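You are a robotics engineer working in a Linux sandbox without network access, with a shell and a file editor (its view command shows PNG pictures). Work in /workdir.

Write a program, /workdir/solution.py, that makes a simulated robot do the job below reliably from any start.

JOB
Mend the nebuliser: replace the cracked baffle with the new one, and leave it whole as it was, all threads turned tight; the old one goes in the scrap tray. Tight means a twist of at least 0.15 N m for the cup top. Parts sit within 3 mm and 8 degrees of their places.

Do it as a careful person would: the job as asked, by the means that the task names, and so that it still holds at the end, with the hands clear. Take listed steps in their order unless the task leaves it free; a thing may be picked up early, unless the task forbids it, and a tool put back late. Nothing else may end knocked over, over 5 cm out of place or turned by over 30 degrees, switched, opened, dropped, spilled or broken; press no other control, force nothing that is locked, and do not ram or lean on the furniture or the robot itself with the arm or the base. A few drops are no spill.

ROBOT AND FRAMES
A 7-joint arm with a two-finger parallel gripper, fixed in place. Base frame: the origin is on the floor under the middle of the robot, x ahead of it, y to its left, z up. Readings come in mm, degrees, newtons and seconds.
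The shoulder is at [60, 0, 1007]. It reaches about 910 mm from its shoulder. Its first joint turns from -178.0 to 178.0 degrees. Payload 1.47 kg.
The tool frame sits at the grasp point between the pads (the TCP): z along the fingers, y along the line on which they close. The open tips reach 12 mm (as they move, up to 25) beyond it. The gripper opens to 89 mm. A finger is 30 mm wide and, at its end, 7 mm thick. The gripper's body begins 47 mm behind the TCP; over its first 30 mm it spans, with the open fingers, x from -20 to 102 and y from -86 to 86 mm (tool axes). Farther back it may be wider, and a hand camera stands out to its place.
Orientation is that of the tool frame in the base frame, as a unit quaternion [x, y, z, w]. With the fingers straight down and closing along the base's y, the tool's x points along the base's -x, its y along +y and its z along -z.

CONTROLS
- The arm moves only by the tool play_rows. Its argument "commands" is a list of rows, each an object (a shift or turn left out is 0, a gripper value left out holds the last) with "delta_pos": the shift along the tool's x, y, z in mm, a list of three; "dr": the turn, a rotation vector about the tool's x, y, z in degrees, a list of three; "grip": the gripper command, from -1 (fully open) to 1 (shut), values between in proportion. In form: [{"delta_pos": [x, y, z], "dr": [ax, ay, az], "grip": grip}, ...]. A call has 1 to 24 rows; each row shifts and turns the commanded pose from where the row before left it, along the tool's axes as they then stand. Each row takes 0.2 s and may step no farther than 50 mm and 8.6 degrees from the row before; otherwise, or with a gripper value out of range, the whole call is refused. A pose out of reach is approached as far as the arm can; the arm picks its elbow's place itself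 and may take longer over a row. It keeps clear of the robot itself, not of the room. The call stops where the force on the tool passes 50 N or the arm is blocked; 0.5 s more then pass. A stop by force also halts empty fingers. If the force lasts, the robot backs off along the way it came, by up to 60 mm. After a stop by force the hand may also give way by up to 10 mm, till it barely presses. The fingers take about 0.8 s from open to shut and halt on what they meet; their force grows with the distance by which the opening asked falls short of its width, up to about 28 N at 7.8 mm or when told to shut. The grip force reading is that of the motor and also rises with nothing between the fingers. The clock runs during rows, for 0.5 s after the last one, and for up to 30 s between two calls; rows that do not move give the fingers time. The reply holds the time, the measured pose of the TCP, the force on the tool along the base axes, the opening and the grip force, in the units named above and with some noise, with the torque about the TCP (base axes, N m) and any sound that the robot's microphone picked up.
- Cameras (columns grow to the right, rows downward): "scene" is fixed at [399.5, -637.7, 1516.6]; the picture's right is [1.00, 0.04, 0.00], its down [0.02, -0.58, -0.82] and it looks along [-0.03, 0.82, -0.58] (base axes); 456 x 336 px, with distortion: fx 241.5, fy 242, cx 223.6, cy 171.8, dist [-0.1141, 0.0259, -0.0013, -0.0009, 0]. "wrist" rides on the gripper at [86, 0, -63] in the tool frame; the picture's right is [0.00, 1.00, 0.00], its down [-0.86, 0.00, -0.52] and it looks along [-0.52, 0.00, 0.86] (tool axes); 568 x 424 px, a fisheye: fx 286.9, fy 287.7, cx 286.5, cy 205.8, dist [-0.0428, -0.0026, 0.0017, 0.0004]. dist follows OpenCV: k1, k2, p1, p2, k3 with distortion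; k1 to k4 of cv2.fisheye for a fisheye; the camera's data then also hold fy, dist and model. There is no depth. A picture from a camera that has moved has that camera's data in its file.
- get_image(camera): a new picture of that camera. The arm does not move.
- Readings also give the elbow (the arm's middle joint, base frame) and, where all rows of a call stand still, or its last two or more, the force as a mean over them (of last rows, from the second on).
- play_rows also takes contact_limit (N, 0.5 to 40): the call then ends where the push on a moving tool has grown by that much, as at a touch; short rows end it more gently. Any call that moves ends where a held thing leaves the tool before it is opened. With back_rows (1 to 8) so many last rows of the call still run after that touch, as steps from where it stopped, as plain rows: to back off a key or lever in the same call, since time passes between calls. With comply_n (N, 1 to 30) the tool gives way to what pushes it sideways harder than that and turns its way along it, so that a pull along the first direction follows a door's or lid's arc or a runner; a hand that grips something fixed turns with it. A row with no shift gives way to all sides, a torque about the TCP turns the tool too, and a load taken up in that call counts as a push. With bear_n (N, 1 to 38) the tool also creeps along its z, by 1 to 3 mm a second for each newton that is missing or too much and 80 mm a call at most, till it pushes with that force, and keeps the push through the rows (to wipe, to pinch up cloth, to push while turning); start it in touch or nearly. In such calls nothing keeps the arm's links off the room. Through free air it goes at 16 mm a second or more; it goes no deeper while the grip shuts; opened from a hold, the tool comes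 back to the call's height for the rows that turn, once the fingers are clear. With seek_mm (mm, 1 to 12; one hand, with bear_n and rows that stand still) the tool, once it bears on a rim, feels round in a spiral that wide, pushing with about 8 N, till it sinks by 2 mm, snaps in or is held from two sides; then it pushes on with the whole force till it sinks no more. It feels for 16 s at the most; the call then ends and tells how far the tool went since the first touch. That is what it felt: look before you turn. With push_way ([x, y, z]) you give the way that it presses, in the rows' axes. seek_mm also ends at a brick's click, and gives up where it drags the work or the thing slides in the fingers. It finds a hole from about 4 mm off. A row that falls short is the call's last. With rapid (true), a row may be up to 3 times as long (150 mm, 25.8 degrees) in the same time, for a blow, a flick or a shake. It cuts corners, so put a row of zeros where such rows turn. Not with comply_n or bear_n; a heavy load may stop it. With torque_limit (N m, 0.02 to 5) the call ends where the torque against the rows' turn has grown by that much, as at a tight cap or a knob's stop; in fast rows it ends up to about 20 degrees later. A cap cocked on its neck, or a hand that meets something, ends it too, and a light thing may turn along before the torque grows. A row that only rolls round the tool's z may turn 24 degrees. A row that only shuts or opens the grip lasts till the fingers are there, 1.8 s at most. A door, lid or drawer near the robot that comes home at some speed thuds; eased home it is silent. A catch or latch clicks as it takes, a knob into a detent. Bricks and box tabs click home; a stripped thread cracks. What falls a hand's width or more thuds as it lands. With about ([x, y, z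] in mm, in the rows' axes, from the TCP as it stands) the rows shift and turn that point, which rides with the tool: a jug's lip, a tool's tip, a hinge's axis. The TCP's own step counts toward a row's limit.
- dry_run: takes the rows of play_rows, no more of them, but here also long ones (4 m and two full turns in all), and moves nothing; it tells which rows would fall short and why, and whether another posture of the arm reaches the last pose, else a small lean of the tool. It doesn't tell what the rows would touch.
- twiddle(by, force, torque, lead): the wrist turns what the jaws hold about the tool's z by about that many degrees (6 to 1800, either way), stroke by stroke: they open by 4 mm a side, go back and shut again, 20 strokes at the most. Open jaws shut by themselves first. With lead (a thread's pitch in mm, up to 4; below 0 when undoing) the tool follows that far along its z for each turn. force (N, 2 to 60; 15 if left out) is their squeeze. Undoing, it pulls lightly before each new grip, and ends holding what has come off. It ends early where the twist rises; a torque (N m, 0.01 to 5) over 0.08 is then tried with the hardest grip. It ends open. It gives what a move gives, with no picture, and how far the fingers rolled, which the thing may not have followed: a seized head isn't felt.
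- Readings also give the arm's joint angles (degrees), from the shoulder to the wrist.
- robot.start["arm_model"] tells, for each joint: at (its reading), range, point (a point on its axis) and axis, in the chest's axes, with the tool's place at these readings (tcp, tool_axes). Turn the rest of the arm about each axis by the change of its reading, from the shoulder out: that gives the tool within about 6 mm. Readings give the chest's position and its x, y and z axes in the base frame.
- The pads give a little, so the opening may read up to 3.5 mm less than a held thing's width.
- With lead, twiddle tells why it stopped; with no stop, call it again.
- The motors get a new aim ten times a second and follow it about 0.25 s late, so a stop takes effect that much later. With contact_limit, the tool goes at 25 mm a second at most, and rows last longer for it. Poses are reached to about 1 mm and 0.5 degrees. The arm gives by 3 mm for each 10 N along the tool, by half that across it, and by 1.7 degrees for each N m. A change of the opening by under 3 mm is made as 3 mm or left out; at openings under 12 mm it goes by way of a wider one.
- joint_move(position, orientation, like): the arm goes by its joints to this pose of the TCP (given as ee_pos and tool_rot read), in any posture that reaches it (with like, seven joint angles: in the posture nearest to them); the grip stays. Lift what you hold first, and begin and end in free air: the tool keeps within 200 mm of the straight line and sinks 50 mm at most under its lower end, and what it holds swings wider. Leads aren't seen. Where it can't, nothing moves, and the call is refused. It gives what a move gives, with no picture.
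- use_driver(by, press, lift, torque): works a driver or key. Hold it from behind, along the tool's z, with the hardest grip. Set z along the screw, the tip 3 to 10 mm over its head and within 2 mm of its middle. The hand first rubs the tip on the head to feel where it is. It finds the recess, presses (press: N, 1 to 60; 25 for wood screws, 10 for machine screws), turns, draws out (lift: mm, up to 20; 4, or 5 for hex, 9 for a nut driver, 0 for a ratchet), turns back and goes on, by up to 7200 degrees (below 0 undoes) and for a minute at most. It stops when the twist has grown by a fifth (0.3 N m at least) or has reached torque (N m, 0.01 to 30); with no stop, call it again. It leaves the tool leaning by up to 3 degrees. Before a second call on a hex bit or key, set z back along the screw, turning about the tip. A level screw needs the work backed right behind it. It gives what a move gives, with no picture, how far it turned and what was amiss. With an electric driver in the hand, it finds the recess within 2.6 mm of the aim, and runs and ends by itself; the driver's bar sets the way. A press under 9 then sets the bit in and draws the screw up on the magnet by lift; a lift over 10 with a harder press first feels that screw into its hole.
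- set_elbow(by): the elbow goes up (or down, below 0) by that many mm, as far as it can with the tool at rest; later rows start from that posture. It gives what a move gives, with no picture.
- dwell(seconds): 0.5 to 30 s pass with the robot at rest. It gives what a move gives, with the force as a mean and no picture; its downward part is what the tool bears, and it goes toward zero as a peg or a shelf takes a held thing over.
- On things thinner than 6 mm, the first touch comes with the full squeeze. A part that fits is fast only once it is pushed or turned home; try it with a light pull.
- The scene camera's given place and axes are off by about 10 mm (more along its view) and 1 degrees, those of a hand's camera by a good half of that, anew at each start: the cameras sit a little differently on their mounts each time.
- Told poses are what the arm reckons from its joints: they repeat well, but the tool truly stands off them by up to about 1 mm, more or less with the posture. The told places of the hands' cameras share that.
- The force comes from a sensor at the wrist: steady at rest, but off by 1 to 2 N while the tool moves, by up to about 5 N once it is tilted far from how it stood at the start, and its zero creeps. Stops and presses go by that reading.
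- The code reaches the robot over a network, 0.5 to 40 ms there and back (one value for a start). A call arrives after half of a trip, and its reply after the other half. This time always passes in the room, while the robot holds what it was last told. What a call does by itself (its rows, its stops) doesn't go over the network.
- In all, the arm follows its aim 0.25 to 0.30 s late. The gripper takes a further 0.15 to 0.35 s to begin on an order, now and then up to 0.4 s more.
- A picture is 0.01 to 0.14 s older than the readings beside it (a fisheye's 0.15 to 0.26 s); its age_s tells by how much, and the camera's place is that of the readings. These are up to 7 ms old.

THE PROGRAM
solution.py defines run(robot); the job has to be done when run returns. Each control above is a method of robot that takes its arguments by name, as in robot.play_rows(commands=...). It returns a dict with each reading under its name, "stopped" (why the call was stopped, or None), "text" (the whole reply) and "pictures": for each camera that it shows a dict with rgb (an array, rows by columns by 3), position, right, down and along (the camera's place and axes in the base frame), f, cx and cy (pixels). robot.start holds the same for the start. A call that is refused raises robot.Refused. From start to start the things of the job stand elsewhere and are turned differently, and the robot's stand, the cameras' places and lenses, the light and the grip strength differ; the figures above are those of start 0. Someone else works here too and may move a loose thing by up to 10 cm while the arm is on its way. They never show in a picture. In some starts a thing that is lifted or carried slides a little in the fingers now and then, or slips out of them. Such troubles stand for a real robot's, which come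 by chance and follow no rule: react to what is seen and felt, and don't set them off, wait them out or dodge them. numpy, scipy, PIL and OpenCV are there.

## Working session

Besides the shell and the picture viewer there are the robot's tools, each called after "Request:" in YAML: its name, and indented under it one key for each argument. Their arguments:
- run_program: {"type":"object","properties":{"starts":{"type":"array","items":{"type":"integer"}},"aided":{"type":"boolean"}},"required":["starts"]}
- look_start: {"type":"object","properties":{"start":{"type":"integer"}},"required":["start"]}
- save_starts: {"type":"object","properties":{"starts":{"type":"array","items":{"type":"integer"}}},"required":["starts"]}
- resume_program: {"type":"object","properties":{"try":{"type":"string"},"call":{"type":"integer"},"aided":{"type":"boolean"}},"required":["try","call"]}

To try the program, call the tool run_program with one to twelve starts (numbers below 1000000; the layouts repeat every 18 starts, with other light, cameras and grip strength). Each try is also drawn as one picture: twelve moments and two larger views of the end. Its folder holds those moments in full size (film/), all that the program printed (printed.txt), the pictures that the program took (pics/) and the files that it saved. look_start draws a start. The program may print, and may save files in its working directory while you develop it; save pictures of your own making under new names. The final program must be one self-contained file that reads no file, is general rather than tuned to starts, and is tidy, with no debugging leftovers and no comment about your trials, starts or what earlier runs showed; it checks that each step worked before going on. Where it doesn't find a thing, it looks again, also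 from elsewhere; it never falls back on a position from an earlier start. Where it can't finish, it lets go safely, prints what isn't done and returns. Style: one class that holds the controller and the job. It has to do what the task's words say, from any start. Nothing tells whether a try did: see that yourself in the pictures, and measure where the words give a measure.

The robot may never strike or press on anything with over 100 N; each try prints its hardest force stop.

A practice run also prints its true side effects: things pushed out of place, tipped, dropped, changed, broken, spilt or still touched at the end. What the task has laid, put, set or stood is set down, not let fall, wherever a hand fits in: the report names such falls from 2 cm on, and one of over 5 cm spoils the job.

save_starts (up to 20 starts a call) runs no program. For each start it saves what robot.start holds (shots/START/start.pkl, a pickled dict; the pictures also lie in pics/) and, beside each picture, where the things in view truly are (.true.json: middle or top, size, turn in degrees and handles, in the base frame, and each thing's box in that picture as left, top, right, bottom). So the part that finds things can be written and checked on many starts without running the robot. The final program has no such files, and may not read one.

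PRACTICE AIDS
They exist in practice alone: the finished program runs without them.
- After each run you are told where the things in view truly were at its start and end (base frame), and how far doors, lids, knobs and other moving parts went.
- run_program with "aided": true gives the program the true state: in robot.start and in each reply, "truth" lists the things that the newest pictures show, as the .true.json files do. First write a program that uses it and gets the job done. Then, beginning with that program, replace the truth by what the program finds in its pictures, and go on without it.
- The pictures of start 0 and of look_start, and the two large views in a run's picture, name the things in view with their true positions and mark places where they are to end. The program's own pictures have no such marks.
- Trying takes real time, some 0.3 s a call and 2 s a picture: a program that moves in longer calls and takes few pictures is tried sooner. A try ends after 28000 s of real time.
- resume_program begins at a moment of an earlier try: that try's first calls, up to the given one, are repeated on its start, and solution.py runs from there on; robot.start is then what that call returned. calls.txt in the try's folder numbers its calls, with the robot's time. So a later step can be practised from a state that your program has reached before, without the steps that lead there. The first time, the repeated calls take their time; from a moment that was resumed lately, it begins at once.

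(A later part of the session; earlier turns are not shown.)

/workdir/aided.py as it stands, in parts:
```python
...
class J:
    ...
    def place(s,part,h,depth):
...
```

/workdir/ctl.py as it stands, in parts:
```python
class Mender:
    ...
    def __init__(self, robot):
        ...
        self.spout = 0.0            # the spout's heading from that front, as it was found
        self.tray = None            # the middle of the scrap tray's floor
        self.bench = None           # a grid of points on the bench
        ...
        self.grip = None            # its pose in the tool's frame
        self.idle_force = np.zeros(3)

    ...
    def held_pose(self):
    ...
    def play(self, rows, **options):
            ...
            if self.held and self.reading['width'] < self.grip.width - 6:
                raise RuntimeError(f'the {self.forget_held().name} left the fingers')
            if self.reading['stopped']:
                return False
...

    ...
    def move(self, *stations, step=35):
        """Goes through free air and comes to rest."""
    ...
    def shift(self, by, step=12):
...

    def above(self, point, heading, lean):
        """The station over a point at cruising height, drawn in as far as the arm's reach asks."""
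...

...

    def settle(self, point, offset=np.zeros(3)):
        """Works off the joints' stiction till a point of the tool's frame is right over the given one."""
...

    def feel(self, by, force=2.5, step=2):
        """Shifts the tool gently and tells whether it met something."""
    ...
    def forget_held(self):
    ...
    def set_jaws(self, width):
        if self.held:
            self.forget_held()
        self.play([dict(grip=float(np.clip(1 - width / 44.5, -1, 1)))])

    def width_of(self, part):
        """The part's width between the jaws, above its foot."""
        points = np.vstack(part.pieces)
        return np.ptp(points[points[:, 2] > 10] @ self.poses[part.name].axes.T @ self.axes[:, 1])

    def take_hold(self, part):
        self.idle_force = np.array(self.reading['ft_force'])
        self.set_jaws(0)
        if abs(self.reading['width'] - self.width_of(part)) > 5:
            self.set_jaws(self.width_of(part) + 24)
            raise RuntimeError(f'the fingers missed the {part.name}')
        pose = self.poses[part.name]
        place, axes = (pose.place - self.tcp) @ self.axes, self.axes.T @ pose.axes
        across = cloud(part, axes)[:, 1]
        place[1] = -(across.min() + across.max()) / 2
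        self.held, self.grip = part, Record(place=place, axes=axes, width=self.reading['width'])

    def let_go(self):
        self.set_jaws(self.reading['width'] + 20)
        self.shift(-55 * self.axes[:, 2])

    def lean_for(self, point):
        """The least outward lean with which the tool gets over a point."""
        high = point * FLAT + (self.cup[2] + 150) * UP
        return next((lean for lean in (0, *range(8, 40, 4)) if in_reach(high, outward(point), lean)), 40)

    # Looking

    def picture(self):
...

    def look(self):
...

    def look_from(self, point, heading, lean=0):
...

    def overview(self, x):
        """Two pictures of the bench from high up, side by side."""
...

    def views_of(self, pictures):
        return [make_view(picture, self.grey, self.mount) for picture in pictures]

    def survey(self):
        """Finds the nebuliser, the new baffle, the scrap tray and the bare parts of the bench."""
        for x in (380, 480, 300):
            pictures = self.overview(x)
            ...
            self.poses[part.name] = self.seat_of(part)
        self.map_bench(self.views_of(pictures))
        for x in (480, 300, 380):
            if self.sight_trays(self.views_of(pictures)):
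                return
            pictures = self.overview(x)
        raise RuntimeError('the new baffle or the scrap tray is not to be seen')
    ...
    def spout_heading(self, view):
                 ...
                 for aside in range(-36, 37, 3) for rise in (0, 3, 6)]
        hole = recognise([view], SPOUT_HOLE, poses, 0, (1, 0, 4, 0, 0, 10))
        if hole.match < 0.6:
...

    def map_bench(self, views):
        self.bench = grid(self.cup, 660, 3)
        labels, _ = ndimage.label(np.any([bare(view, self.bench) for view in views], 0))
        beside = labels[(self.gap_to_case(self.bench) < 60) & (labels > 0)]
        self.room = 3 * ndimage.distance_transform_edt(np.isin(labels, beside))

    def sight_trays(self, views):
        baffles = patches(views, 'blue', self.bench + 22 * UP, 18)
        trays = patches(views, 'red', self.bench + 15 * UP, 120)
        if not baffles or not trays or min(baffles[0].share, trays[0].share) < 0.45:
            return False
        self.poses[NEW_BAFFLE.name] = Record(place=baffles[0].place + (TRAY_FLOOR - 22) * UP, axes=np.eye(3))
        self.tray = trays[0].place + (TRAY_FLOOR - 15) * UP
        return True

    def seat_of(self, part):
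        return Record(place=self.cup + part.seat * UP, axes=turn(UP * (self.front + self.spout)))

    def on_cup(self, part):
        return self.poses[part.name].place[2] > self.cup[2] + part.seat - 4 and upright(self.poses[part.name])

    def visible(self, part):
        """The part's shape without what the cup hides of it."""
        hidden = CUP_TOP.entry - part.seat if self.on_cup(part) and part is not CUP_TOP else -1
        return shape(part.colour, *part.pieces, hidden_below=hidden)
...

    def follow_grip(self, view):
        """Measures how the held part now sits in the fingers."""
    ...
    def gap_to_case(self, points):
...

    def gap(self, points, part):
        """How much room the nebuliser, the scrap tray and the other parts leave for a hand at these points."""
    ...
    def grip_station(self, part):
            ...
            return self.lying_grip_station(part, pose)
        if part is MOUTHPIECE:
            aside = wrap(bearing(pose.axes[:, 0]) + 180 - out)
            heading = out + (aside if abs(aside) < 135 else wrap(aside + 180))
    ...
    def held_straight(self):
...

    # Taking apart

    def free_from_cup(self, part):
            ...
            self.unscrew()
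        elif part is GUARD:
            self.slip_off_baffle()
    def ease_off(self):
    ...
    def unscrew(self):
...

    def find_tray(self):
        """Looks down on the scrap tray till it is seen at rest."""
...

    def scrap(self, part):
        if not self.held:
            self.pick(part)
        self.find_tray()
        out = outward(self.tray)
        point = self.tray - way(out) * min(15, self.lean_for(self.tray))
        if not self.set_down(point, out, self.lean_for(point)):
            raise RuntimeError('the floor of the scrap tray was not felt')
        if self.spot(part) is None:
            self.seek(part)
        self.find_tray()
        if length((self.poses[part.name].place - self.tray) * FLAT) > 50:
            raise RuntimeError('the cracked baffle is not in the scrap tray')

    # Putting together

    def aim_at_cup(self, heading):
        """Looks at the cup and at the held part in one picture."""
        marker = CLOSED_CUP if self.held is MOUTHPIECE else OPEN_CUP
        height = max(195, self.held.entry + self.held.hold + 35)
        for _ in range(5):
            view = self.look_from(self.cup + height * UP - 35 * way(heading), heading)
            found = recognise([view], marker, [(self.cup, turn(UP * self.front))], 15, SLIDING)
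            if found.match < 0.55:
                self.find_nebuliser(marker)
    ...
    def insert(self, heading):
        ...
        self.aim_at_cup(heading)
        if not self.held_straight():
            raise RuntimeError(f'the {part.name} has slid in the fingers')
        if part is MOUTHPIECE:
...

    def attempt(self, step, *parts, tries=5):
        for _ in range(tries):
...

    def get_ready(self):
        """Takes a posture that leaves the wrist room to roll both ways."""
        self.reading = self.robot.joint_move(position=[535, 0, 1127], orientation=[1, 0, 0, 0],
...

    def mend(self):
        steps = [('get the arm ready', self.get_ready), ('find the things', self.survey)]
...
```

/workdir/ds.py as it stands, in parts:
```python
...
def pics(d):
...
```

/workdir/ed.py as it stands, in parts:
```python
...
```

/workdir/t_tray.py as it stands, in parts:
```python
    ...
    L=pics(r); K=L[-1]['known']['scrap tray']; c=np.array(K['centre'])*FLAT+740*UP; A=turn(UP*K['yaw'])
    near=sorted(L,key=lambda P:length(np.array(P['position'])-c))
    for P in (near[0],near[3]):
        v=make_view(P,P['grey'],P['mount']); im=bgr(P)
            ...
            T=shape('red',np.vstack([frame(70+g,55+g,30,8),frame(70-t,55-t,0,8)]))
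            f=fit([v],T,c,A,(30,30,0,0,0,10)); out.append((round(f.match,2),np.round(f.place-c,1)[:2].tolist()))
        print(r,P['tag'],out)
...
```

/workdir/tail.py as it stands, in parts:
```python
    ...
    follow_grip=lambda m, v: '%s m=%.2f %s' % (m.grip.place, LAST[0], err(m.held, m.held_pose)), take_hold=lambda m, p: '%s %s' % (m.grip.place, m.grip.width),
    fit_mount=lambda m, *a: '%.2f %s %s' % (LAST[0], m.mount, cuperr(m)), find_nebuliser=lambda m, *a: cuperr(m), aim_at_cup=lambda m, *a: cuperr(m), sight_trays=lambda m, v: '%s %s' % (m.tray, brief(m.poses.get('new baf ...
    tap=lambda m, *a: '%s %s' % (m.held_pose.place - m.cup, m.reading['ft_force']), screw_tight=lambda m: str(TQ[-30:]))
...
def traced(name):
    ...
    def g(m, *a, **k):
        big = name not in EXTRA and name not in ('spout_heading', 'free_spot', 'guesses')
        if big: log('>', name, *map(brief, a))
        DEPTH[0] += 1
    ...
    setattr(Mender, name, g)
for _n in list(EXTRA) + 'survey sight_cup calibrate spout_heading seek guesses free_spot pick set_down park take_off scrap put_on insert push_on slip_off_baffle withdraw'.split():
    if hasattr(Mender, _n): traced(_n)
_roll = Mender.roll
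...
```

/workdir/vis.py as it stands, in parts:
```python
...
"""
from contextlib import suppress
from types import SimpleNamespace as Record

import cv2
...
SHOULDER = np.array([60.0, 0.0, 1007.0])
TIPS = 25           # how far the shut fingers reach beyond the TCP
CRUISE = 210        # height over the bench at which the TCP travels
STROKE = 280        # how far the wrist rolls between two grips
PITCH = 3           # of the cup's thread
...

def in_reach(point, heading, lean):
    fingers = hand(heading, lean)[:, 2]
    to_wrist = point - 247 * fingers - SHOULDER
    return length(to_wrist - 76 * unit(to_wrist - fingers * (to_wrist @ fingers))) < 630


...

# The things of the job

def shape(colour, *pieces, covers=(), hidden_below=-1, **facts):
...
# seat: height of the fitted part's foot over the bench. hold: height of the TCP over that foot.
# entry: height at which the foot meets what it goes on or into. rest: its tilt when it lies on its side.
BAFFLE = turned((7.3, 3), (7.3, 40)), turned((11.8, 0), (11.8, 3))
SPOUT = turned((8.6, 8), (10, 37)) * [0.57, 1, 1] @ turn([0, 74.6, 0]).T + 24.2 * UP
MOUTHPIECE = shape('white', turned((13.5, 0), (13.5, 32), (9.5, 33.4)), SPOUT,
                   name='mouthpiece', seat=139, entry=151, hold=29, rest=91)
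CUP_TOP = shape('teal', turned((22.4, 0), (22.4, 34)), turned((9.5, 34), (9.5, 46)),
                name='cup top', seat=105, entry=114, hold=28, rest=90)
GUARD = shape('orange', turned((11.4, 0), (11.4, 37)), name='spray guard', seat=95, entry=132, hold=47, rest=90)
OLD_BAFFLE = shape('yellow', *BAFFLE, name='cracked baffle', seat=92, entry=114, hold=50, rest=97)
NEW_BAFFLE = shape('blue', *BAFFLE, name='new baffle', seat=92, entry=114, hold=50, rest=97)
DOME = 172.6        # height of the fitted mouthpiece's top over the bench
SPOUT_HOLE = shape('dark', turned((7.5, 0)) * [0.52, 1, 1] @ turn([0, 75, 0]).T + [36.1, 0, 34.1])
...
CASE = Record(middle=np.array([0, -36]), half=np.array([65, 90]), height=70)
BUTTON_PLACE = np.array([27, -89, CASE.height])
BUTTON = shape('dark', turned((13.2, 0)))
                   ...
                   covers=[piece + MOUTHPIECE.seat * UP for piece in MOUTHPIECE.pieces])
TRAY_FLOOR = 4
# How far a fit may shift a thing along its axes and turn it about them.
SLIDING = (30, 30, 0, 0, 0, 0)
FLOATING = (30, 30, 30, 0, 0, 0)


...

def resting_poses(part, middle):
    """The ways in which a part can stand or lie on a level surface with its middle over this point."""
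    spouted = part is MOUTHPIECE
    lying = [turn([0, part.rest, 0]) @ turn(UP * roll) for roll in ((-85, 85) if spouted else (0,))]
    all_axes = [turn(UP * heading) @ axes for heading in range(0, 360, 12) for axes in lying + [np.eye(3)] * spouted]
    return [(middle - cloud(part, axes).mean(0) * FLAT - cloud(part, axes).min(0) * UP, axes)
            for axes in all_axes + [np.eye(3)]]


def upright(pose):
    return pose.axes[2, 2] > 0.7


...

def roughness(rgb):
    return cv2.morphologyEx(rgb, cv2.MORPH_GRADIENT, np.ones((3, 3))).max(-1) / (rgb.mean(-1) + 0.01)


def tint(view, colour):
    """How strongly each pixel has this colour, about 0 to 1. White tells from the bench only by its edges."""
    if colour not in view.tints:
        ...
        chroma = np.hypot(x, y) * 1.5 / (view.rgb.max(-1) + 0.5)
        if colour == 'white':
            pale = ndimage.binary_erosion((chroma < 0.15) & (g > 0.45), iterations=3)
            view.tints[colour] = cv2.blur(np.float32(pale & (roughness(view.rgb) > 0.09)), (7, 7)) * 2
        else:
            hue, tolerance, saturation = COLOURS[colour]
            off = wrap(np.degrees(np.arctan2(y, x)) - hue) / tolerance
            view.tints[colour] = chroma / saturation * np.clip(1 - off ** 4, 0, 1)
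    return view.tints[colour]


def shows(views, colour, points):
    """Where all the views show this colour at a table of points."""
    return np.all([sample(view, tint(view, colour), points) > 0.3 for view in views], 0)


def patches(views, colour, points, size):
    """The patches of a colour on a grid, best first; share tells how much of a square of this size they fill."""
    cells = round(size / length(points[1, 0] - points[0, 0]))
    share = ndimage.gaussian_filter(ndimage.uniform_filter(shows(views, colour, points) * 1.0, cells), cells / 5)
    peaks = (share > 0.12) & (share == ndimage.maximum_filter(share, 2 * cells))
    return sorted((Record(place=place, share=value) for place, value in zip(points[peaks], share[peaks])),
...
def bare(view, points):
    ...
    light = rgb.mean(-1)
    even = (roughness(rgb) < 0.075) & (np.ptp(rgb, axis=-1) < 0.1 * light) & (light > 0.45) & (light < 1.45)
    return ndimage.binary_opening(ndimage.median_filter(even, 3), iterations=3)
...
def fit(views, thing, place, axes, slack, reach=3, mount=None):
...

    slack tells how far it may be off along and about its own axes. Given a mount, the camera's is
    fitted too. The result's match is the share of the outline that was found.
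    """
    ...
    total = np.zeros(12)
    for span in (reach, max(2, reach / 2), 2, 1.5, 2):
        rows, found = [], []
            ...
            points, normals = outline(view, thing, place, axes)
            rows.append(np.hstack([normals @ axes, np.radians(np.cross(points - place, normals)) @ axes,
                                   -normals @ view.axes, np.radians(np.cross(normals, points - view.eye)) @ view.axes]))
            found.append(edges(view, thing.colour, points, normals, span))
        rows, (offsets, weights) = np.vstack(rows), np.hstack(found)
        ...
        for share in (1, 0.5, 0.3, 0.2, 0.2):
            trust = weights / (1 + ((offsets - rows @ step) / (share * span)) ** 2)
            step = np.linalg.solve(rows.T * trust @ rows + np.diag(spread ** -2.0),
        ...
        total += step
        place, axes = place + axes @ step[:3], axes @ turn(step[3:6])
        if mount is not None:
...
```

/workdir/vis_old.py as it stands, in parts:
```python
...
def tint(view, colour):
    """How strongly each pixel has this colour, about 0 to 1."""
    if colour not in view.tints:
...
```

View /workdir/pics/m.png

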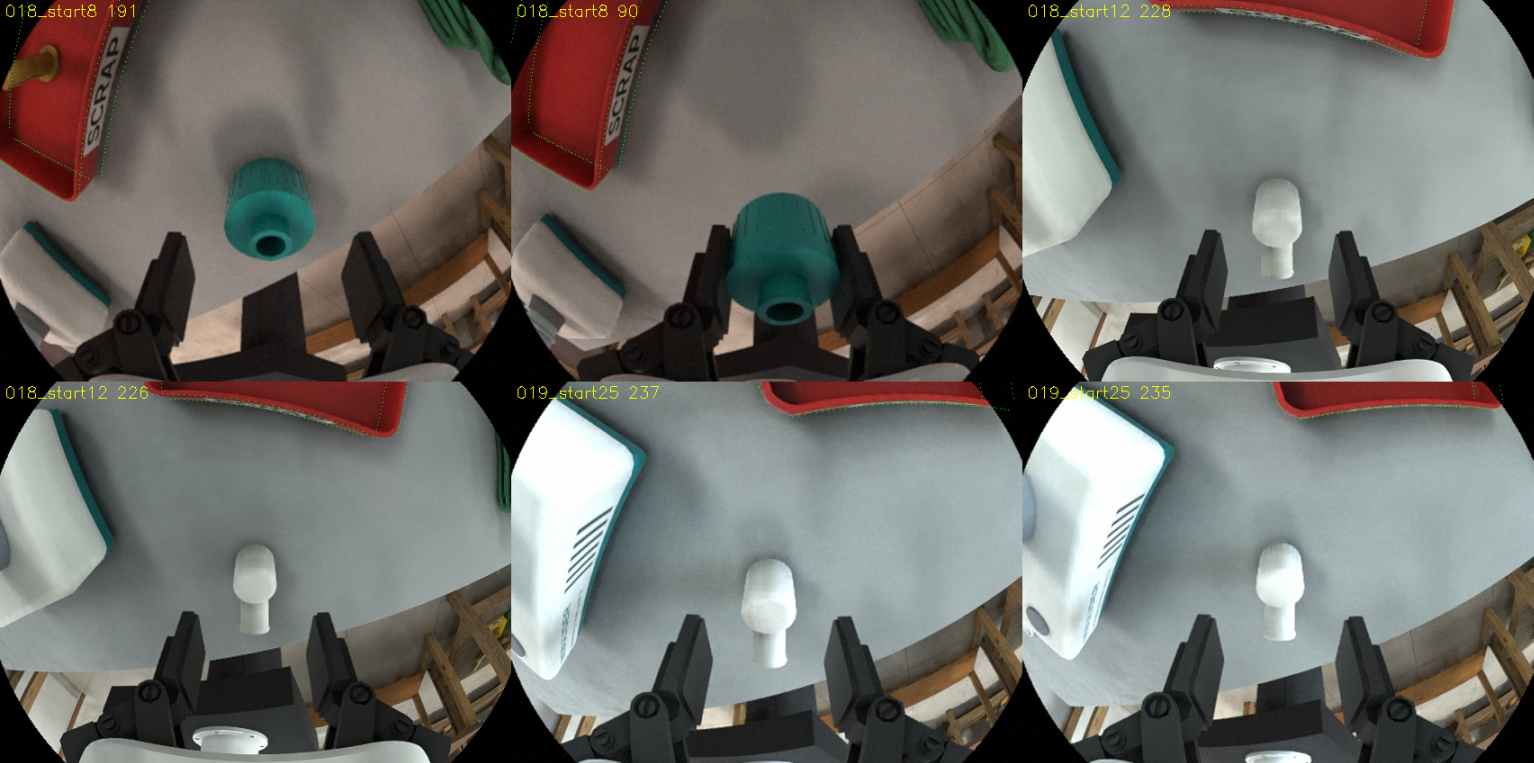

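```bash
cd /workdir && python3 - <<'E'
from ed import sub
sub('t_tray.py',"near=sorted(L,key=lambda P:length(np.array(P['position'])-c))","near=sorted(L,key=lambda P:length((P['ee']-c)*FLAT))","(near[0],near[3])","(near[0],near[1],L[0])","round(f.match,2)","float(round(f.match,2))")
E
python3 t_tray.py
python3 - <<'E'
from ed import sub
sub('vis.py',
"CRUISE = 210        # height over the bench at which the TCP travels\n",
"CRUISE = 210        # height over the bench at which the empty hand travels\nCLEARANCE = 15      # kept between a carried part and what lies under it\nLEANS = -33, 66     # how far the tool can lean with its tips on the bench\n",
'''    return length(to_wrist - 76 * unit(to_wrist - fingers * (to_wrist @ fingers))) < 630
''','''    span = length(to_wrist - 76 * unit(to_wrist - fingers * (to_wrist @ fingers)))
    return 270 < span < 630 and abs(heading - outward(point)) < 145 - max(2 * lean, -lean)


def hand_points(opening):
    """Points on the outside of the fingers, the camera and the gripper's body, in the tool's frame."""
    fingers = [(x, side * (opening / 2 + y), z) for side in (-1, 1) for x in (-15, -5, 5, 15)
               for y, z in ((0, TIPS), (7, TIPS), (14, 0), (28, -22), (44, -42))]
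    camera = product(range(30, 103, 18), (-20, 0, 20), [-47])
    body = product((-40, 0, 40), range(-54, 55, 18), range(-80, -261, -20))
    return np.array([*fingers, *camera, *body])
''',
'''# The things of the job
''','''def rectangle(half_x, half_y, z):
    """Points round a level rectangle, without its corners."""
    return np.array([*product(range(8 - half_x, half_x - 7, 3), (-half_y, half_y), [z]),
                     *product((-half_x, half_x), range(8 - half_y, half_y - 7, 3), [z])], float)


def disc(radius):
    return cv2.getStructuringElement(cv2.MORPH_ELLIPSE, (2 * round(radius) + 1,) * 2)


# The things of the job
''',
"from contextlib import suppress\n","from contextlib import suppress\nfrom itertools import product\n",
'''# entry: height at which the foot meets what it goes on or into. rest: its tilt when it lies on its side.
''','''# entry: height at which the foot meets what it goes on or into. rests: the tilts and rolls in which it can lie.
''',
"name='mouthpiece', seat=139, entry=151, hold=29, rest=91)","name='mouthpiece', seat=139, entry=151, hold=29, rests=[(91, -85), (91, 85), (91, 180), (187, 0)])",
"hold=28, rest=90)","hold=28, rests=[(90, 0), (137, 0), (180, 0)])",
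"GUARD = shape('orange', turned((11.4, 0), (11.4, 37)), name='spray guard', seat=95, entry=132, hold=47, rest=90)",
"GUARD = shape('orange', turned((11.4, 0), (11.4, 37)), name='spray guard', seat=95, entry=132, hold=47, rests=[(90, 0)])",
"name='cracked baffle', seat=92, entry=114, hold=50, rest=97)","name='cracked baffle', seat=92, entry=114, hold=50, rests=[(97, 0)])",
"name='new baffle', seat=92, entry=114, hold=50, rest=97)\n","""name='new baffle', seat=92, entry=114, hold=50, rests=[(97, 0)])
TRAY = shape('red', np.vstack([rectangle(70, 55, 30), rectangle(65, 50, 0)]), name='scrap tray', rests=[])
THINGS = MOUTHPIECE, CUP_TOP, GUARD, OLD_BAFFLE, NEW_BAFFLE, TRAY
""",
'''BUTTON_PLACE =''','''NEBULISER = shape('white', np.array([*product(range(-65, 66, 2), range(-126, 55, 2), [CASE.height])]),
                  turned((21, CASE.height), (21, CUP_TOP.entry)), np.linspace((0, 0, 90), (-25, -100, 88), 40))
BUTTON_PLACE =''',
'''def resting_poses(part, middle):
    """The ways in which a part can stand or lie on a level surface with its middle over this point."""
    spouted = part is MOUTHPIECE
    lying = [turn([0, part.rest, 0]) @ turn(UP * roll) for roll in ((-85, 85) if spouted else (0,))]
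    all_axes = [turn(UP * heading) @ axes for heading in range(0, 360, 12) for axes in lying + [np.eye(3)] * spouted]
    return [(middle - cloud(part, axes).mean(0) * FLAT - cloud(part, axes).min(0) * UP, axes)
            for axes in all_axes + [np.eye(3)]]


def upright(pose):
    return pose.axes[2, 2] > 0.7
''','''def underside(points):
    """The point under the middle of the points, level with the lowest."""
    return points.mean(0) * FLAT + points.min(0) * UP


def attitudes(tilts_and_rolls, step):
    return [turn(UP * heading) @ turn([0, tilt, 0]) @ turn(UP * roll)
            for tilt, roll in tilts_and_rolls for heading in range(0, 360, step)]


def resting_poses(part, spot):
    """The ways in which a part can stand or lie on a spot of a level surface."""
    return [(spot - underside(cloud(part, axes)), axes) for axes in attitudes([(0, 0)] + part.rests, 12)]


def propped_poses(part, middle):
    """The ways in which a part can be caught on something."""
    rolls = range(0, 360, 45) if part is MOUTHPIECE else [0]
    return [(middle - cloud(part, axes).mean(0), axes) for axes in attitudes(product(range(10, 180, 20), rolls), 24)]


def upright(pose):
    return pose.axes[2, 2] > 0.7


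# Grips: a grip is the pose of a part in the tool's frame.

def width_in(part, grip_axes):
    """The part's width between the jaws, above its foot."""
    points = np.vstack(part.pieces)
    return np.ptp(points[points[:, 2] > 10 - 20 * abs(grip_axes[1, 2])] @ grip_axes[1])


def grip_point(part, pose, axes):
    """Where the TCP has to be for the pads to close on the part with their tips clear of the ground."""
    straight = axes[:, 2] @ pose.axes[:, 2] < -0.7
    point = pose.place + (part.hold - 17 if straight else 22) * pose.axes[:, 2] - 17 * axes[:, 2]
    points = pose.place + cloud(part, pose.axes) - point
    across = points @ axes[:, 1]
    lift = points[:, 2].min() + 2.5 - TIPS * axes[2, 2] + 15 * abs(axes[2, 0])
    return point + axes[:, 1] * (across.min() + across.max()) / 2 + max(lift, 0) * UP


def placing_lean(grip):
    """The tool's lean that stands the part upright; where it can't lean that far, the one that lays it flat."""
    lean = np.degrees(np.arctan2(grip.axes[0, 2], -grip.axes[2, 2])) if abs(grip.axes[1, 2]) < 0.7 else 0
    return lean if LEANS[0] - 3 < lean < LEANS[1] else np.clip(lean - 90 * np.sign(lean), *LEANS)


def regrips(part, grip):
    """About how often a part has to be set down and taken anew before it can be fitted."""
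    if (abs(grip.place[2] - part.hold - 1) < 5 and abs(grip.place[0]) < 4 and grip.axes[2, 2] < -0.998
            and (part is not MOUTHPIECE or grip.axes[0, 0] < -0.95)):
        return 0
    placed = Record(axes=hand(0, placing_lean(grip)) @ grip.axes)
    return 1 if upright(placed) else 2 + 2 * abs(placed.axes[2, 2]) + abs(placed.axes[2, 0]) * (part is MOUTHPIECE)
''',
'''def roughness(rgb):
    return cv2.morphologyEx(rgb, cv2.MORPH_GRADIENT, np.ones((3, 3))).max(-1) / (rgb.mean(-1) + 0.01)


''','',
'''    """How strongly each pixel has this colour, about 0 to 1. White tells from the bench only by its edges."""''','''    """How strongly each pixel has this colour, about 0 to 1."""''',
'''        if colour == 'white':
            pale = ndimage.binary_erosion((chroma < 0.15) & (g > 0.45), iterations=3)
            view.tints[colour] = cv2.blur(np.float32(pale & (roughness(view.rgb) > 0.09)), (7, 7)) * 2
        else:
            hue, tolerance, saturation = COLOURS[colour]
            off = wrap(np.degrees(np.arctan2(y, x)) - hue) / tolerance
            view.tints[colour] = chroma / saturation * np.clip(1 - off ** 4, 0, 1)
''','''        hue, tolerance, saturation = COLOURS[colour]
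        off = wrap(np.degrees(np.arctan2(y, x)) - hue) / tolerance
        view.tints[colour] = chroma / saturation * np.clip(1 - off ** 4, 0, 1)
''',
'''def shows(views, colour, points):
    """Where all the views show this colour at a table of points."""
    return np.all([sample(view, tint(view, colour), points) > 0.3 for view in views], 0)
''','''def shows(view, colour, points):
    """How clearly a view shows this colour on a grid of points. Of white only small spots count."""
    if colour in COLOURS:
        return 1.0 * (sample(view, tint(view, colour), points) > 0.3)
    light = sample(view, view.rgb, points).min(-1)
    round_about = cv2.morphologyEx(light, cv2.MORPH_OPEN, disc(27 / length(points[1, 0] - points[0, 0])))
    return np.clip((light / (round_about + 0.05) - 1) * 4.0, 0, 1)
''',
'''    share = ndimage.gaussian_filter(ndimage.uniform_filter(shows(views, colour, points) * 1.0, cells), cells / 5)
''','''    in_all = np.min([shows(view, colour, points) for view in views], 0)
    share = ndimage.gaussian_filter(ndimage.uniform_filter(in_all, cells, mode='constant'), cells / 5)
''',
'''    even = (roughness(rgb) < 0.075) &''','''    roughness = cv2.morphologyEx(rgb, cv2.MORPH_GRADIENT, np.ones((3, 3))).max(-1)
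    even = (roughness < 0.075 * light) &''',
'''    slack tells how far it may be off along and about its own axes.''','''    slack tells how far it may be off along and about its own axes.''')
E
```

```text
018_start8 127 [(0.8, [1.2, 0.4]), (0.82, [1.8, 0.6]), (0.82, [1.8, 0.6]), (0.48, [0.5, 1.2]), (0.51, [3.0, 0.2])]
018_start8 132 [(0.88, [1.4, 0.4]), (0.89, [1.9, 0.6]), (0.89, [1.9, 0.6]), (0.48, [0.7, 1.2]), (0.53, [3.1, 0.2])]
018_start8 3 [(0.99, [5.1, -6.4]), (0.92, [3.7, -5.6]), (0.7, [2.7, -3.9]), (0.99, [3.4, -5.3]), (0.85, [4.2, -5.8])]
018_start12 115 [(0.62, [-1.4, 1.6]), (0.79, [1.3, 0.1]), (0.56, [3.7, -1.3]), (0.59, [0.6, -1.2]), (0.91, [1.1, 0.4])]
018_start12 110 [(0.68, [-1.4, 1.4]), (0.81, [1.2, 0.0]), (0.67, [3.7, -1.4]), (0.6, [0.6, -1.1]), (0.85, [1.1, 0.2])]
018_start12 3 [(0.62, [-6.3, 3.1]), (0.7, [-7.7, 4.0]), (0.24, [3.1, -2.0]), (0.61, [-8.3, 2.9]), (0.93, [-7.3, 4.1])]
019_start25 111 [(0.71, [-1.7, -0.9]), (0.83, [1.0, -1.6]), (0.66, [3.1, -2.1]), (0.6, [1.4, -0.7]), (0.5, [0.9, -2.3])]
019_start25 116 [(0.67, [-0.9, -0.4]), (0.9, [1.8, -1.0]), (0.64, [3.9, -1.5]), (0.72, [2.1, -0.2]), (0.5, [1.6, -1.9])]
019_start25 3 [(0.8, [-4.8, -7.4]), (0.77, [-5.4, -5.9]), (0.54, [-5.2, -3.6]), (0.83, [-6.2, -5.4]), (0.53, [-4.4, -6.0])]
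```

```bash
cd /workdir && grep -c 'out of reach' runs/01[89]_*/log.txt | grep -v ':0'; python3 - <<'E'
from ed import sub
sub('vis.py',"rectangle(65, 50, 0)","rectangle(67, 52, 0)",
'''def in_reach(point, heading, lean):
    fingers''','''def span(point, heading, lean):
    """How far the wrist is from the shoulder."""
    fingers''',
'''    span = length(to_wrist - 76 * unit(to_wrist - fingers * (to_wrist @ fingers)))
    return 270 < span < 630 and abs(heading - outward(point)) < 145 - max(2 * lean, -lean)
''','''    return length(to_wrist - 76 * unit(to_wrist - fingers * (to_wrist @ fingers)))


def in_reach(point, heading, lean):
    return (160 + 2.5 * max(lean, 0) < span(point, heading, lean) < SPAN
            and abs(heading - outward(point)) < 140 - max(2 * lean, -0.7 * lean))
''',
"TIPS = 25 ","SPAN = 630          # how far the wrist gets from the shoulder\nTIPS = 25 ",
'''TRAY_FLOOR = 4
# How far a fit may shift a thing along its axes and turn it about them.
SLIDING = (30, 30, 0, 0, 0, 0)
FLOATING = (30, 30, 30, 0, 0, 0)
''','''TRAY_FLOOR, TRAY_RIM = 4, 30
# How far a fit may shift a thing along the base's axes and turn it about them.
SLIDING = (30, 30, 0, 0, 0, 0)
RESTING = (30, 30, 0, 0, 0, 10)
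FLOATING = (30, 30, 30, 0, 0, 0)
TUMBLING = (30, 30, 30, 15, 15, 15)
# The bench is mapped on these points.
CELL = 3
MAP = grid(np.array([600, 0, 0]), 690, CELL)


def cells(points):
    index = np.rint((points - MAP[0, 0]) / CELL).astype(int).clip(0, len(MAP) - 1)
    return index[..., 0], index[..., 1]
''',
"rectangle(70, 55, 30)","rectangle(70, 55, TRAY_RIM)",
'''    slack tells how far it may be off along and about its own axes. Given a mount, the camera's is
    fitted too.''','''    slack tells how far it may be off along and about the base's axes. Given a mount, the camera's is
    fitted too.''',
'''    for span in (reach, max''','''    for band in (reach, max''',
'''            rows.append(np.hstack([normals @ axes, np.radians(np.cross(points - place, normals)) @ axes,
                                   -normals @ view.axes, np.radians(np.cross(normals, points - view.eye)) @ view.axes]))
            found.append(edges(view, thing.colour, points, normals, span))''',
'''            rows.append(np.hstack([normals, np.radians(np.cross(points - place, normals)), -normals @ view.axes,
                                   np.radians(np.cross(normals, points - view.eye)) @ view.axes]))
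            found.append(edges(view, thing.colour, points, normals, band))''',
"(share * span)","(share * band)",
"place, axes = place + axes @ step[:3], axes @ turn(step[3:6])","place, axes = place + step[:3], turn(step[3:6]) @ axes",
"    cells = round(size","    count = round(size","in_all, cells, mode='constant'), cells / 5)","in_all, count, mode='constant'), count / 5)","share, 2 * cells)","share, 2 * count)")
s=open('vis.py').read()
s=s.replace("TRAY_FLOOR, TRAY_RIM = 4, 30\n","").replace("TRAY = shape(","TRAY_FLOOR, TRAY_RIM = 4, 30\nTRAY = shape(")
open('vis.py','w').write(s)

s=open('ctl.py').read()
def between(a,b,new):
    global s
    i=s.index(a); j=s.index(b,i)
    s=s[:i]+new+s[j:]
between("        self.tray = None ","        self.idle_force = np.zeros(3)",
'''        self.inside = None          # how far each point of the map lies inside the bench's edge
        self.room = None            # how far the bench is bare round it
        self.clutter = 0 * MAP[..., 2]    # how high things that are no part of the job stand there
        self.poses = {}             # where each thing was last known to be
        self.held = None            # the part in the fingers
        self.grip = None            # its pose in the tool's frame
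        self.dropped = False        # whether the part at hand has fallen since it was last seen
        self.blocked = []           # tool axes with which the fingers didn't get at it
''')
between("                raise RuntimeError(f'the {self.forget_held().name} left","            if self.reading['stopped']",
'''                self.dropped = True
                raise RuntimeError(f'the {self.forget_held().name} left the fingers')
            if 'out of reach' in self.reading['text']:
                raise RuntimeError('the arm fell short of a pose')
''')
between("    def above(self","    def settle(self",
'''    def lowest(self, relief, point, heading, lean, opening=None):
        """The least height of the TCP over a point at which the hand and its load are above a relief."""
        points = hand_points(opening or self.reading['width'])
        if self.held and not opening:
            points = np.vstack([points, self.grip.place + cloud(self.held, self.grip.axes)])
        points = points @ hand(heading, lean).T
        return self.cup[2] + (relief[cells(point + points)] - points[:, 2]).max()

    def above(self, point, heading, lean, height=0):
        """A station over a point that is clear of the things on the bench, drawn in as far as the arm's reach asks."""
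        point = point * FLAT + max(point[2], height, self.lowest(self.relief(24), point, heading, lean) + 10) * UP
        while span(point, heading, lean) > SPAN:
            point = point + 10 * unit(SHOULDER - point)
        return point, heading, lean

    def legs_to(self, point, heading, lean):
        """The way to a station as straight runs of close stations. The tool doesn't turn while it leans steeply."""
        here, there = (*self.tcp, self.heading), (*point, heading)
        corners = ([(*here, self.lean)] + [(*here, 0)] * int(self.lean > 45)
                   + [(*there, 0)] * int(lean > 45) + [(*there, lean)])
        return [np.linspace(start, end, int(length(np.subtract(end, start)) / 4) + 2)
                for start, end in zip(corners, corners[1:])]

    def travel(self, point, heading, lean=0):
        """Goes to a station, over the top of the things on the bench unless it is close by."""
        stations = []
        if length((point - self.tcp) * FLAT) > 30 or abs(heading - self.heading) + abs(lean - self.lean) > 20:
            legs, relief = self.legs_to(point, heading, lean), self.relief(24)
            height = max(self.cup[2] + CRUISE, *(self.lowest(relief, at[:3], *at[3:]) + 10 for at in np.vstack(legs)))
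            stations = [self.above(at[:3], *at[3:], height) for at in [legs[0][0]] + [leg[-1] for leg in legs]]
        self.move(*stations, (point, heading, lean))

    def carry(self, point, heading, lean=0, floor=0):
        """Takes the held part till the TCP is over a point, close above what it passes so that it can't fall far."""
        relief, stations = np.maximum(self.relief(15), floor), []
        for leg in self.legs_to(point * FLAT + self.tcp * UP, heading, lean):
            heights = [self.lowest(relief, at[:3], *at[3:]) + CLEARANCE for at in leg]
            leg[:, 2] = ndimage.grey_closing(np.pad(heights, 9, 'edge'), 9)[9:-9]
            stations += [(at[:3], *at[3:]) for at in leg[abs(np.diff(leg[:, 2], 2, prepend=0, append=0)) > 1]]
        self.move(*stations, step=16)

''')
between("    def width_of(self","    def let_go(self",
'''    def take_hold(self, part):
        """Shuts the fingers on a part, which centres it between them and squares it up."""
        pose = self.poses[part.name]
        place, axes = (pose.place - self.tcp) @ self.axes, self.axes.T @ pose.axes
        if abs(axes[1, 2]) < 0.7:
            axes = turn(np.degrees(np.cross(axes[:, 2], unit(axes[:, 2] * [1, 0, 1])))) @ axes
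        across = cloud(part, axes)[:, 1]
        place[1] = -(across.min() + across.max()) / 2
        self.idle_force = np.array(self.reading['ft_force'])
        self.set_jaws(0)
        if not -5 < self.reading['width'] - width_in(part, axes) < 10:
            self.set_jaws(np.ptp(across) + 20)
            self.dropped = True
            raise RuntimeError(f'the fingers missed the {part.name}')
        self.held, self.grip = part, Record(place=place, axes=axes, width=self.reading['width'])

''')
between("        return next((lean for lean in (0, *range(8, 40, 4))","    # Looking",
'''        return next((lean for lean in (0, *range(8, 40, 4)) if span(high, outward(point), lean) < SPAN), 40)

    def get_ready(self):
        """Takes a posture, elbow up, that leaves the wrist room to roll both ways."""
        if self.tcp[2] < 1050:
            with suppress(RuntimeError):
                self.move(self.above(self.tcp, self.heading, self.lean, 1080))
        self.reading = self.robot.joint_move(position=[535, 0, 1127], orientation=[1, 0, 0, 0],
                                             like=[0, 0, 0, 90, 0, 90, 0])

    def keep_posture(self):
        joints = self.reading['joint angles']
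        if max(abs(joints[2]), abs(joints[4])) > 30:
            self.get_ready()

''')
between("    def overview(self","    def views_of(self",
'''    def views_over(self, point, distance):
        """Two views down on a point, side by side."""
        out, lean = outward(point), np.clip((length((point - SHOULDER) * FLAT) - 380) / 8, 0, 40)
        middle = point - distance * hand(out, lean)[:, 2]
        return [self.look_from(*self.above(middle + side * way(out + 90), out, lean)) for side in (-50, 50)]

    def overview(self, x):
        """Two pictures of the bench from high up, side by side."""
        pictures = []
        for y in (-120, 120):
            self.move((self.tcp * FLAT + max(self.tcp[2], 1000) * UP, self.heading, self.lean),
                      (np.array([x, y, 1150.0]), 0, 38))
            pictures.append(self.picture())
        return pictures

''')
s=s.replace("for x in (380, 480, 300):","for x in (440, 520, 380):").replace("for x in (480, 300, 380):","for x in (520, 380, 440):")
s=s.replace("(1, 0, 4, 0, 0, 10)","(0.6, 0.6, 4, 0, 0, 10)")
between("    def map_bench(self","    def seat_of(self",
'''    def map_bench(self, views):
        """Maps the bench by where it shows bare. What hides its far edge may be tall; the rest is low."""
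        seen = np.array([bare(view, MAP + self.cup * UP) for view in views])
        gap = self.gap_to_case(MAP)
        labels, _ = ndimage.label(seen.any(0))
        clear = np.isin(labels, labels[(gap < 60) & (labels > 0)])
        known = np.minimum(gap, length((MAP - self.poses[TRAY.name].place) * FLAT) - 80) < 25
        past_near_edge = np.maximum.accumulate(clear | (gap == 0))
        before_far_edge = np.maximum.accumulate((clear & seen.all(0) | known)[::-1])[::-1]
        on_bench = past_near_edge & before_far_edge
        large = cv2.morphologyEx(np.uint8(on_bench & ~clear & ~known), cv2.MORPH_OPEN, disc(66 / CELL))
        self.clutter = np.clip(2.2 * CELL * np.cumsum(past_near_edge & ~on_bench, 0), 60 * large, 280)
        self.inside, self.room = (CELL * ndimage.distance_transform_edt(area) for area in (on_bench, clear))

    def sight_trays(self, views):
        baffles = patches(views, 'blue', MAP + (self.cup[2] + 22) * UP, 18)
        trays = patches(views, 'red', MAP + (self.cup[2] + 15) * UP, 120)
        if not baffles or not trays or min(baffles[0].share, trays[0].share) < 0.45:
            return False
        self.poses[NEW_BAFFLE.name] = Record(place=baffles[0].place + (TRAY_FLOOR - 22) * UP, axes=np.eye(3))
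        self.poses[TRAY.name] = recognise(views, TRAY, resting_poses(TRAY, trays[0].place - 15 * UP), 12, RESTING)
        return True

''')
s=s.replace('''        self.map_bench(self.views_of(pictures))
        for x in (520''','''        for x in (520''').replace('''            if self.sight_trays(self.views_of(pictures)):
                return
''','''            if self.sight_trays(self.views_of(pictures)):
                return self.map_bench(self.views_of(pictures))
''')
between("    def visible(self","    def follow_grip(self",
'''    def visible(self, thing):
        """The thing's shape without what the cup hides of it."""
        sunk = thing.name in (GUARD.name, OLD_BAFFLE.name, NEW_BAFFLE.name) and self.on_cup(thing)
        return shape(thing.colour, *thing.pieces, hidden_below=CUP_TOP.entry - thing.seat if sunk else -1)

    def spot(self, thing):
        """Looks for a thing near its last known pose; tells how far off it is, or None."""
        pose = self.poses[thing.name]
        points = pose.place + cloud(thing, pose.axes)
        turns = [turn(UP * by) for by in (0, -4, 4, -8, 8, -14, 14, -22, 22)]
        poses = [(points.mean(0) + by @ (pose.place - points.mean(0)), by @ pose.axes) for by in turns]
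        views = [self.look()]
        found = fit(views, self.visible(thing), pose.place, pose.axes, RESTING)
        if found.match < 0.8:
            found = max(found, recognise(views, self.visible(thing), poses, 18, RESTING), key=lambda at: at.match)
        if found.match < 0.55:
            return None
        self.poses[thing.name] = found
        return length(found.place + cloud(thing, found.axes) - points).mean()

    def seek(self, thing):
        """Searches for a thing that isn't where it was: first round that place, then all over the bench."""
        last = self.poses[thing.name].place * FLAT + self.cup * UP
        for x in (None, 440, 520):
            self.keep_posture()
            views = self.views_of(self.overview(x)) if x else self.views_over(last, 260)
            if any(self.examine(thing, guess) for guess in self.guesses(thing, views, last, MAP)[:3]):
                self.dropped = False
                return
        raise RuntimeError(f'the {thing.name} is not to be found')

    def guesses(self, thing, views, last, points):
        """Where over some points of the map the thing's middle may be, going by its colour; likeliest first."""
        low, high, found = self.relief(0, thing) - 15, self.relief(15, thing) + 32, []
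        for height in range(8, 180, 10):
            for patch in patches(views, thing.colour, points + (self.cup[2] + height) * UP, thing.size):
                cell = cells(patch.place)
                if self.inside[cell] and low[cell] < height < high[cell]:
                    found.append((patch.share - length(patch.place - last) / 2000, patch.place))
        places = [place for _, place in sorted(found, key=lambda item: -item[0])]
        return [place for i, place in enumerate(places) if all(length(place - other) > 30 for other in places[:i])]

    def examine(self, thing, middle):
        """Looks closely at a point to tell whether, and how, the thing rests there."""
        views = self.views_over(middle, 90 + thing.size)
        middle = (self.guesses(thing, views, middle, grid(middle * FLAT, 30 + thing.size, CELL)) + [middle])[0]
        height = middle[2] - self.cup[2]
        poses = [pose for level in ((0, TRAY_FLOOR) if height < 55 else (CASE.height,))
                 for pose in resting_poses(thing, middle + (level - height) * UP)]
        found = recognise(views, thing, poses, 15, RESTING)
        if found.match < 0.75 and thing is not TRAY:
            poses = [pose for rise in (-4, 4) for pose in propped_poses(thing, middle + rise * UP)]
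            propped = fit(views, thing, *search(views, thing, poses, 6), TUMBLING, reach=5)
            found = propped if propped.match > found.match + 0.15 else found
        if found.match < (0.5 if thing.colour in COLOURS else 0.65):
            return False
        self.poses[thing.name] = found
        return True

''')
between("    def gap(self","    # Taking apart",
'''    def relief(self, margin, without=None):
        """For each point of the map, the height of the tallest thing within margin of it."""
        heights = self.clutter.copy()
        things = [(thing, self.poses[thing.name]) for thing in THINGS
                  if thing.name in self.poses and thing is not without and thing is not self.held]
        for thing, pose in things + [(NEBULISER, Record(place=self.cup, axes=turn(UP * self.front)))]:
            points = pose.place + cloud(thing, pose.axes)
            np.maximum.at(heights, cells(points), points[:, 2] - self.cup[2])
        return cv2.dilate(heights, disc(margin / CELL))

    def best_grip(self, part, pose):
        """The station from which a part that rests freely is best taken, and its cost, 0 for an easy straight grip."""
        out = outward(pose.place)
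        if abs(pose.axes[2, 2]) > 0.97 and part is not MOUTHPIECE:
            asides = np.arange(-120, 121, 20)
        else:
            asides = wrap(bearing(pose.axes[:, 0 if abs(pose.axes[2, 2]) > 0.97 else 2]) + np.arange(4) * 90 - out)
        reliefs = [self.relief(margin, part) for margin in (3, 9, 21)]
        choices = []
        for heading, lean, off in product(out + asides, (LEANS[0], -16, 0, 10, 24, 40), (0, -8, 8)):
            axes = hand(heading, lean)
            point = grip_point(part, pose, axes) + off * way(heading)
            grip = Record(place=(pose.place - point) @ axes, axes=axes.T @ pose.axes)
            approach = [point - by * axes[:, 2] for by in (42, 65)]
            opening = width_in(part, grip.axes) + 20
            hits = [[self.lowest(relief, at, heading, lean, opening) > at[2] for relief in reliefs]
                    for at in [point] + approach]
            cost = (regrips(part, grip) + np.sum(hits * np.array([[3, 0.3, 0.1], [9, 0.3, 0.1], [9, 0, 0]]))
                    + 9 * (not all(in_reach(at, heading, lean) for at in [point] + approach))
                    + 1.5 * sum(abs(axes - tried).max() < 0.2 for tried in self.blocked)
                    + (abs(heading - out) + 2 * abs(lean) + 15 * abs(off) + abs(placing_lean(grip))) / 1000)
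            choices.append(Record(cost=cost, station=(point, heading, lean)))
        return min(choices, key=lambda choice: choice.cost)

    def free_spot(self, lean):
        """A roomy spot near the cup and far from the bench's edge, with a heading, that suits the next grip too."""
        room = np.minimum(self.room, CELL * ndimage.distance_transform_edt(self.relief(CELL) < 3))
        radius = length((MAP - SHOULDER) * FLAT)
        merit = (np.minimum(room, 65) + 0.4 * np.minimum(self.inside, 130) - 0.1 * length((MAP - self.cup) * FLAT)
                 - 0.2 * np.maximum(radius - 600, 0))
        usable = (room > 35) & (radius > 280) & (radius < 660) & (np.indices(room.shape) % 6 == 0).all(0)
        choices = [(value - 0.03 * abs(outward(point) + aside - self.heading), point, outward(point) + aside)
                   for point, value in zip(MAP[usable] + self.cup * UP, merit[usable]) for aside in range(-90, 91, 30)]
        relief, found = self.relief(21), []
        for value, point, heading in sorted(choices, key=lambda choice: -choice[0]):
            axes = hand(heading, lean)
            tcp = point - self.foot_offset(axes)
            if in_reach(tcp, heading, lean) and self.lowest(relief, tcp, heading, lean, self.grip.width + 20) < tcp[2] + 9:
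                pose = Record(place=tcp + axes @ self.grip.place, axes=axes @ self.grip.axes)
                cost = self.best_grip(self.held, pose).cost - (not upright(pose))
                found.append((value - 100 * cost, point, heading))
                if cost < 0.3 or len(found) > 150:
                    break
        if not found:
            raise RuntimeError('there is no free spot on the bench')
        return max(found, key=lambda choice: choice[0])[1:]

    # Picking up and setting down

    def grip_station(self, part):
        """Where and how the tool takes the part as it now rests."""
        pose = self.poses[part.name]
        if self.on_cup(part) and part is not MOUTHPIECE:
            heading = outward(self.cup) - STROKE / 2 if part is CUP_TOP else self.back
            return grip_point(part, pose, hand(heading)), heading, 0
        grip = self.best_grip(part, pose)
        if grip.cost > 9:
            raise RuntimeError(f'the hand does not get at the {part.name}')
        return grip.station

    def close_in(self, part, distance):
        """Brings the open fingers before the part and looks at it; tells how far off it was, or None."""
        point, heading, lean = self.grip_station(part)
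        axes = hand(heading, lean)
        opening = width_in(part, axes.T @ self.poses[part.name].axes) + 20
        if abs(opening - self.reading['width']) > 4:
            self.set_jaws(opening)
        self.travel(point - distance * axes[:, 2], heading, lean)
        return self.spot(part)

    def pick(self, part):
        """Finds the part, takes it once it is seen to be at rest, and frees it from the cup."""
        for _ in range(6):
            self.keep_posture()
            if self.dropped or self.close_in(part, 65) is None:
                self.seek(part)
                continue
            point, before = self.grip_station(part)[0], self.poses[part.name]
            moved = self.close_in(part, 42)
            if moved is not None and moved < 2:
                break
        else:
            raise RuntimeError(f'the {part.name} does not stay where it is')
        point += grip_point(part, self.poses[part.name], self.axes) - grip_point(part, before, self.axes)
        self.blocked.append(self.axes)
        if self.feel(point - self.tcp, force=6, step=4) and length(point - self.tcp) > 4:
            raise RuntimeError(f'something is in the way of the hand at the {part.name}')
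        self.settle(point)
        self.take_hold(part)
        self.blocked.clear()
        if self.on_cup(part):
            self.free_from_cup(part)
            self.shift(max(0, self.cup[2] + max(part.entry, GUARD.entry) - self.held_pose.place[2]) * UP, step=7)

    def foot_offset(self, axes):
        """From the TCP to the underside of the held part, for these tool axes."""
        return underside((self.grip.place + cloud(self.held, self.grip.axes)) @ axes.T)

    def hover(self, point, heading, lean, floor=0):
        self.carry(point - self.foot_offset(hand(heading, lean)), heading, lean, floor)

    def set_down(self, level):
        """Lowers the held part and lets go of it if it comes to rest at this level; tells whether it did."""
        self.follow_grip(self.look())
        goal = self.cup[2] + level - self.foot_offset(self.axes)[2]
        touched = self.feel((goal + 8 - self.tcp[2]) * UP, force=4, step=5) or self.feel(-18 * UP)
        if not touched or abs(self.tcp[2] - goal) > 7:
            return False
        part, pose = self.held, self.held_pose
        self.let_go()
        if upright(pose):
            self.poses[part.name] = Record(place=pose.place * FLAT + (self.cup[2] + level) * UP,
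                                           axes=turn(UP * bearing(pose.axes[:, 0])))
        if self.spot(part) is None:
            self.seek(part)
        return True

    def park(self):
        """Stands the held part on the bench, or lays it so that it can be stood up next."""
        for _ in range(4):
            lean = placing_lean(self.grip)
            point, heading = self.free_spot(lean)
            self.hover(point, heading, lean)
            if self.set_down(0):
                return
            self.room = np.minimum(self.room, length((MAP - point) * FLAT))
        raise RuntimeError(f'the {self.held.name} could not be set down')

    def fetch(self, part):
        """Ends with the part straight in the fingers, setting it down and taking it anew as often as that needs."""
        for _ in range(5):
            if not self.held:
                self.pick(part)
            if not regrips(part, self.grip):
                return
            self.park()
        raise RuntimeError(f'the {part.name} does not sit straight in the fingers')

''')
between("        if part is MOUTHPIECE:\n            self.ease_off()","        elif part is GUARD:",
'''        depth = self.cup[2] + part.entry - self.held_pose.place[2]
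        if part is MOUTHPIECE:
            self.ease_off()
        elif part is CUP_TOP and depth > 1.5:
            self.unscrew()
''')
between("    def find_tray(self","    # Putting together",
'''    def scrap(self, part):
        self.fetch(part)
        for _ in range(6):
            tray = self.poses[TRAY.name].place
            point = tray - way(outward(tray)) * min(15, self.lean_for(tray))
            self.hover(point, outward(tray), self.lean_for(point), floor=TRAY_RIM + 5)
            moved = self.spot(TRAY)
            if moved is None:
                self.seek(TRAY)
            elif moved < 8:
                break
        else:
            raise RuntimeError('the scrap tray does not stay where it is')
        if not self.set_down(TRAY_FLOOR):
            raise RuntimeError('the floor of the scrap tray was not felt')
        if self.spot(TRAY) is None:
            self.seek(TRAY)
        if length((self.poses[part.name].place - self.poses[TRAY.name].place) * FLAT) > 50:
            raise RuntimeError('the cracked baffle is not in the scrap tray')

''')
between("        height = max(195, self.held.entry","            found = recognise([view], marker",
'''        for _ in range(5):
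            self.carry(self.cup - 25 * way(heading), heading)
            view = self.look()
''')
s=s.replace("        if not self.held_straight():\n","        if regrips(part, self.grip):\n")
between("        if self.held:\n            foot = self.held_pose.place - self.cup","    def attempt(self",
'''        if self.held:
            foot = self.held_pose.place - self.cup
            if length(foot * FLAT) < 15 and foot[2] < self.held.entry - 1:
                self.set_jaws(self.reading['width'] + 20)
        if self.cup is not None and self.tcp[2] < self.cup[2] + CRUISE:
            self.feel((-10 if self.held else -50) * self.axes[:, 2], force=8, step=5)
        if not self.held:
            self.keep_posture()

''')
between("    def get_ready(self):\n        \"\"\"Takes a posture that","    def mend(self","")
open('ctl.py','w').write(s)
sub('vis.py',"name='mouthpiece', seat=139, entry=151, hold=29, rests=[(91, -85), (91, 85), (91, 180), (187, 0)])",
"name='mouthpiece', size=30, seat=139, entry=151, hold=29,\n                   rests=[(91, -85), (91, 85), (91, 180), (187, 0)])",
"name='cup top', seat","name='cup top', size=45, seat",
"(11.4, 37)), name='spray guard', seat","(11.4, 37)),\n              name='spray guard', size=27, seat",
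"name='cracked baffle', seat","name='cracked baffle', size=21, seat","name='new baffle', seat","name='new baffle', size=21, seat",
"(67, 52, 0)]), name='scrap tray', rests","(67, 52, 0)]),\n             name='scrap tray', size=120, rests")
sub('tail.py',"sight_trays=lambda m, v: '%s %s' % (m.tray, brief(m.poses.get('new baffle')))","sight_trays=lambda m, v: '%s %s' % (brief(m.poses.get('scrap tray')), brief(m.poses.get('new baffle')))",
"'spout_heading', 'free_spot', 'guesses')","'spout_heading', 'free_spot', 'guesses', 'grip_station')",
"if big: log('>', name, *map(brief, a))","if big: log('>', name, *map(brief, a), np.round(m.reading['joint angles']).astype(int) if name in ('pick', 'get_ready', 'set_down') else '')",
"'survey sight_cup","'get_ready grip_station survey sight_cup",
"if hasattr(Mender, _n): traced(_n)","if hasattr(Mender, _n): traced(_n)")
E
cat vis.py ctl.py tail.py > solution.py; python3 -m pyflakes solution.py 2>/dev/null | head; python3 -c "import ast;ast.parse(open('solution.py').read())"; grep -n "self.tray\|self.bench\|held_straight\|width_of" ctl.py
```

```text
runs/019_start24/log.txt:7
runs/019_start29/log.txt:27
```

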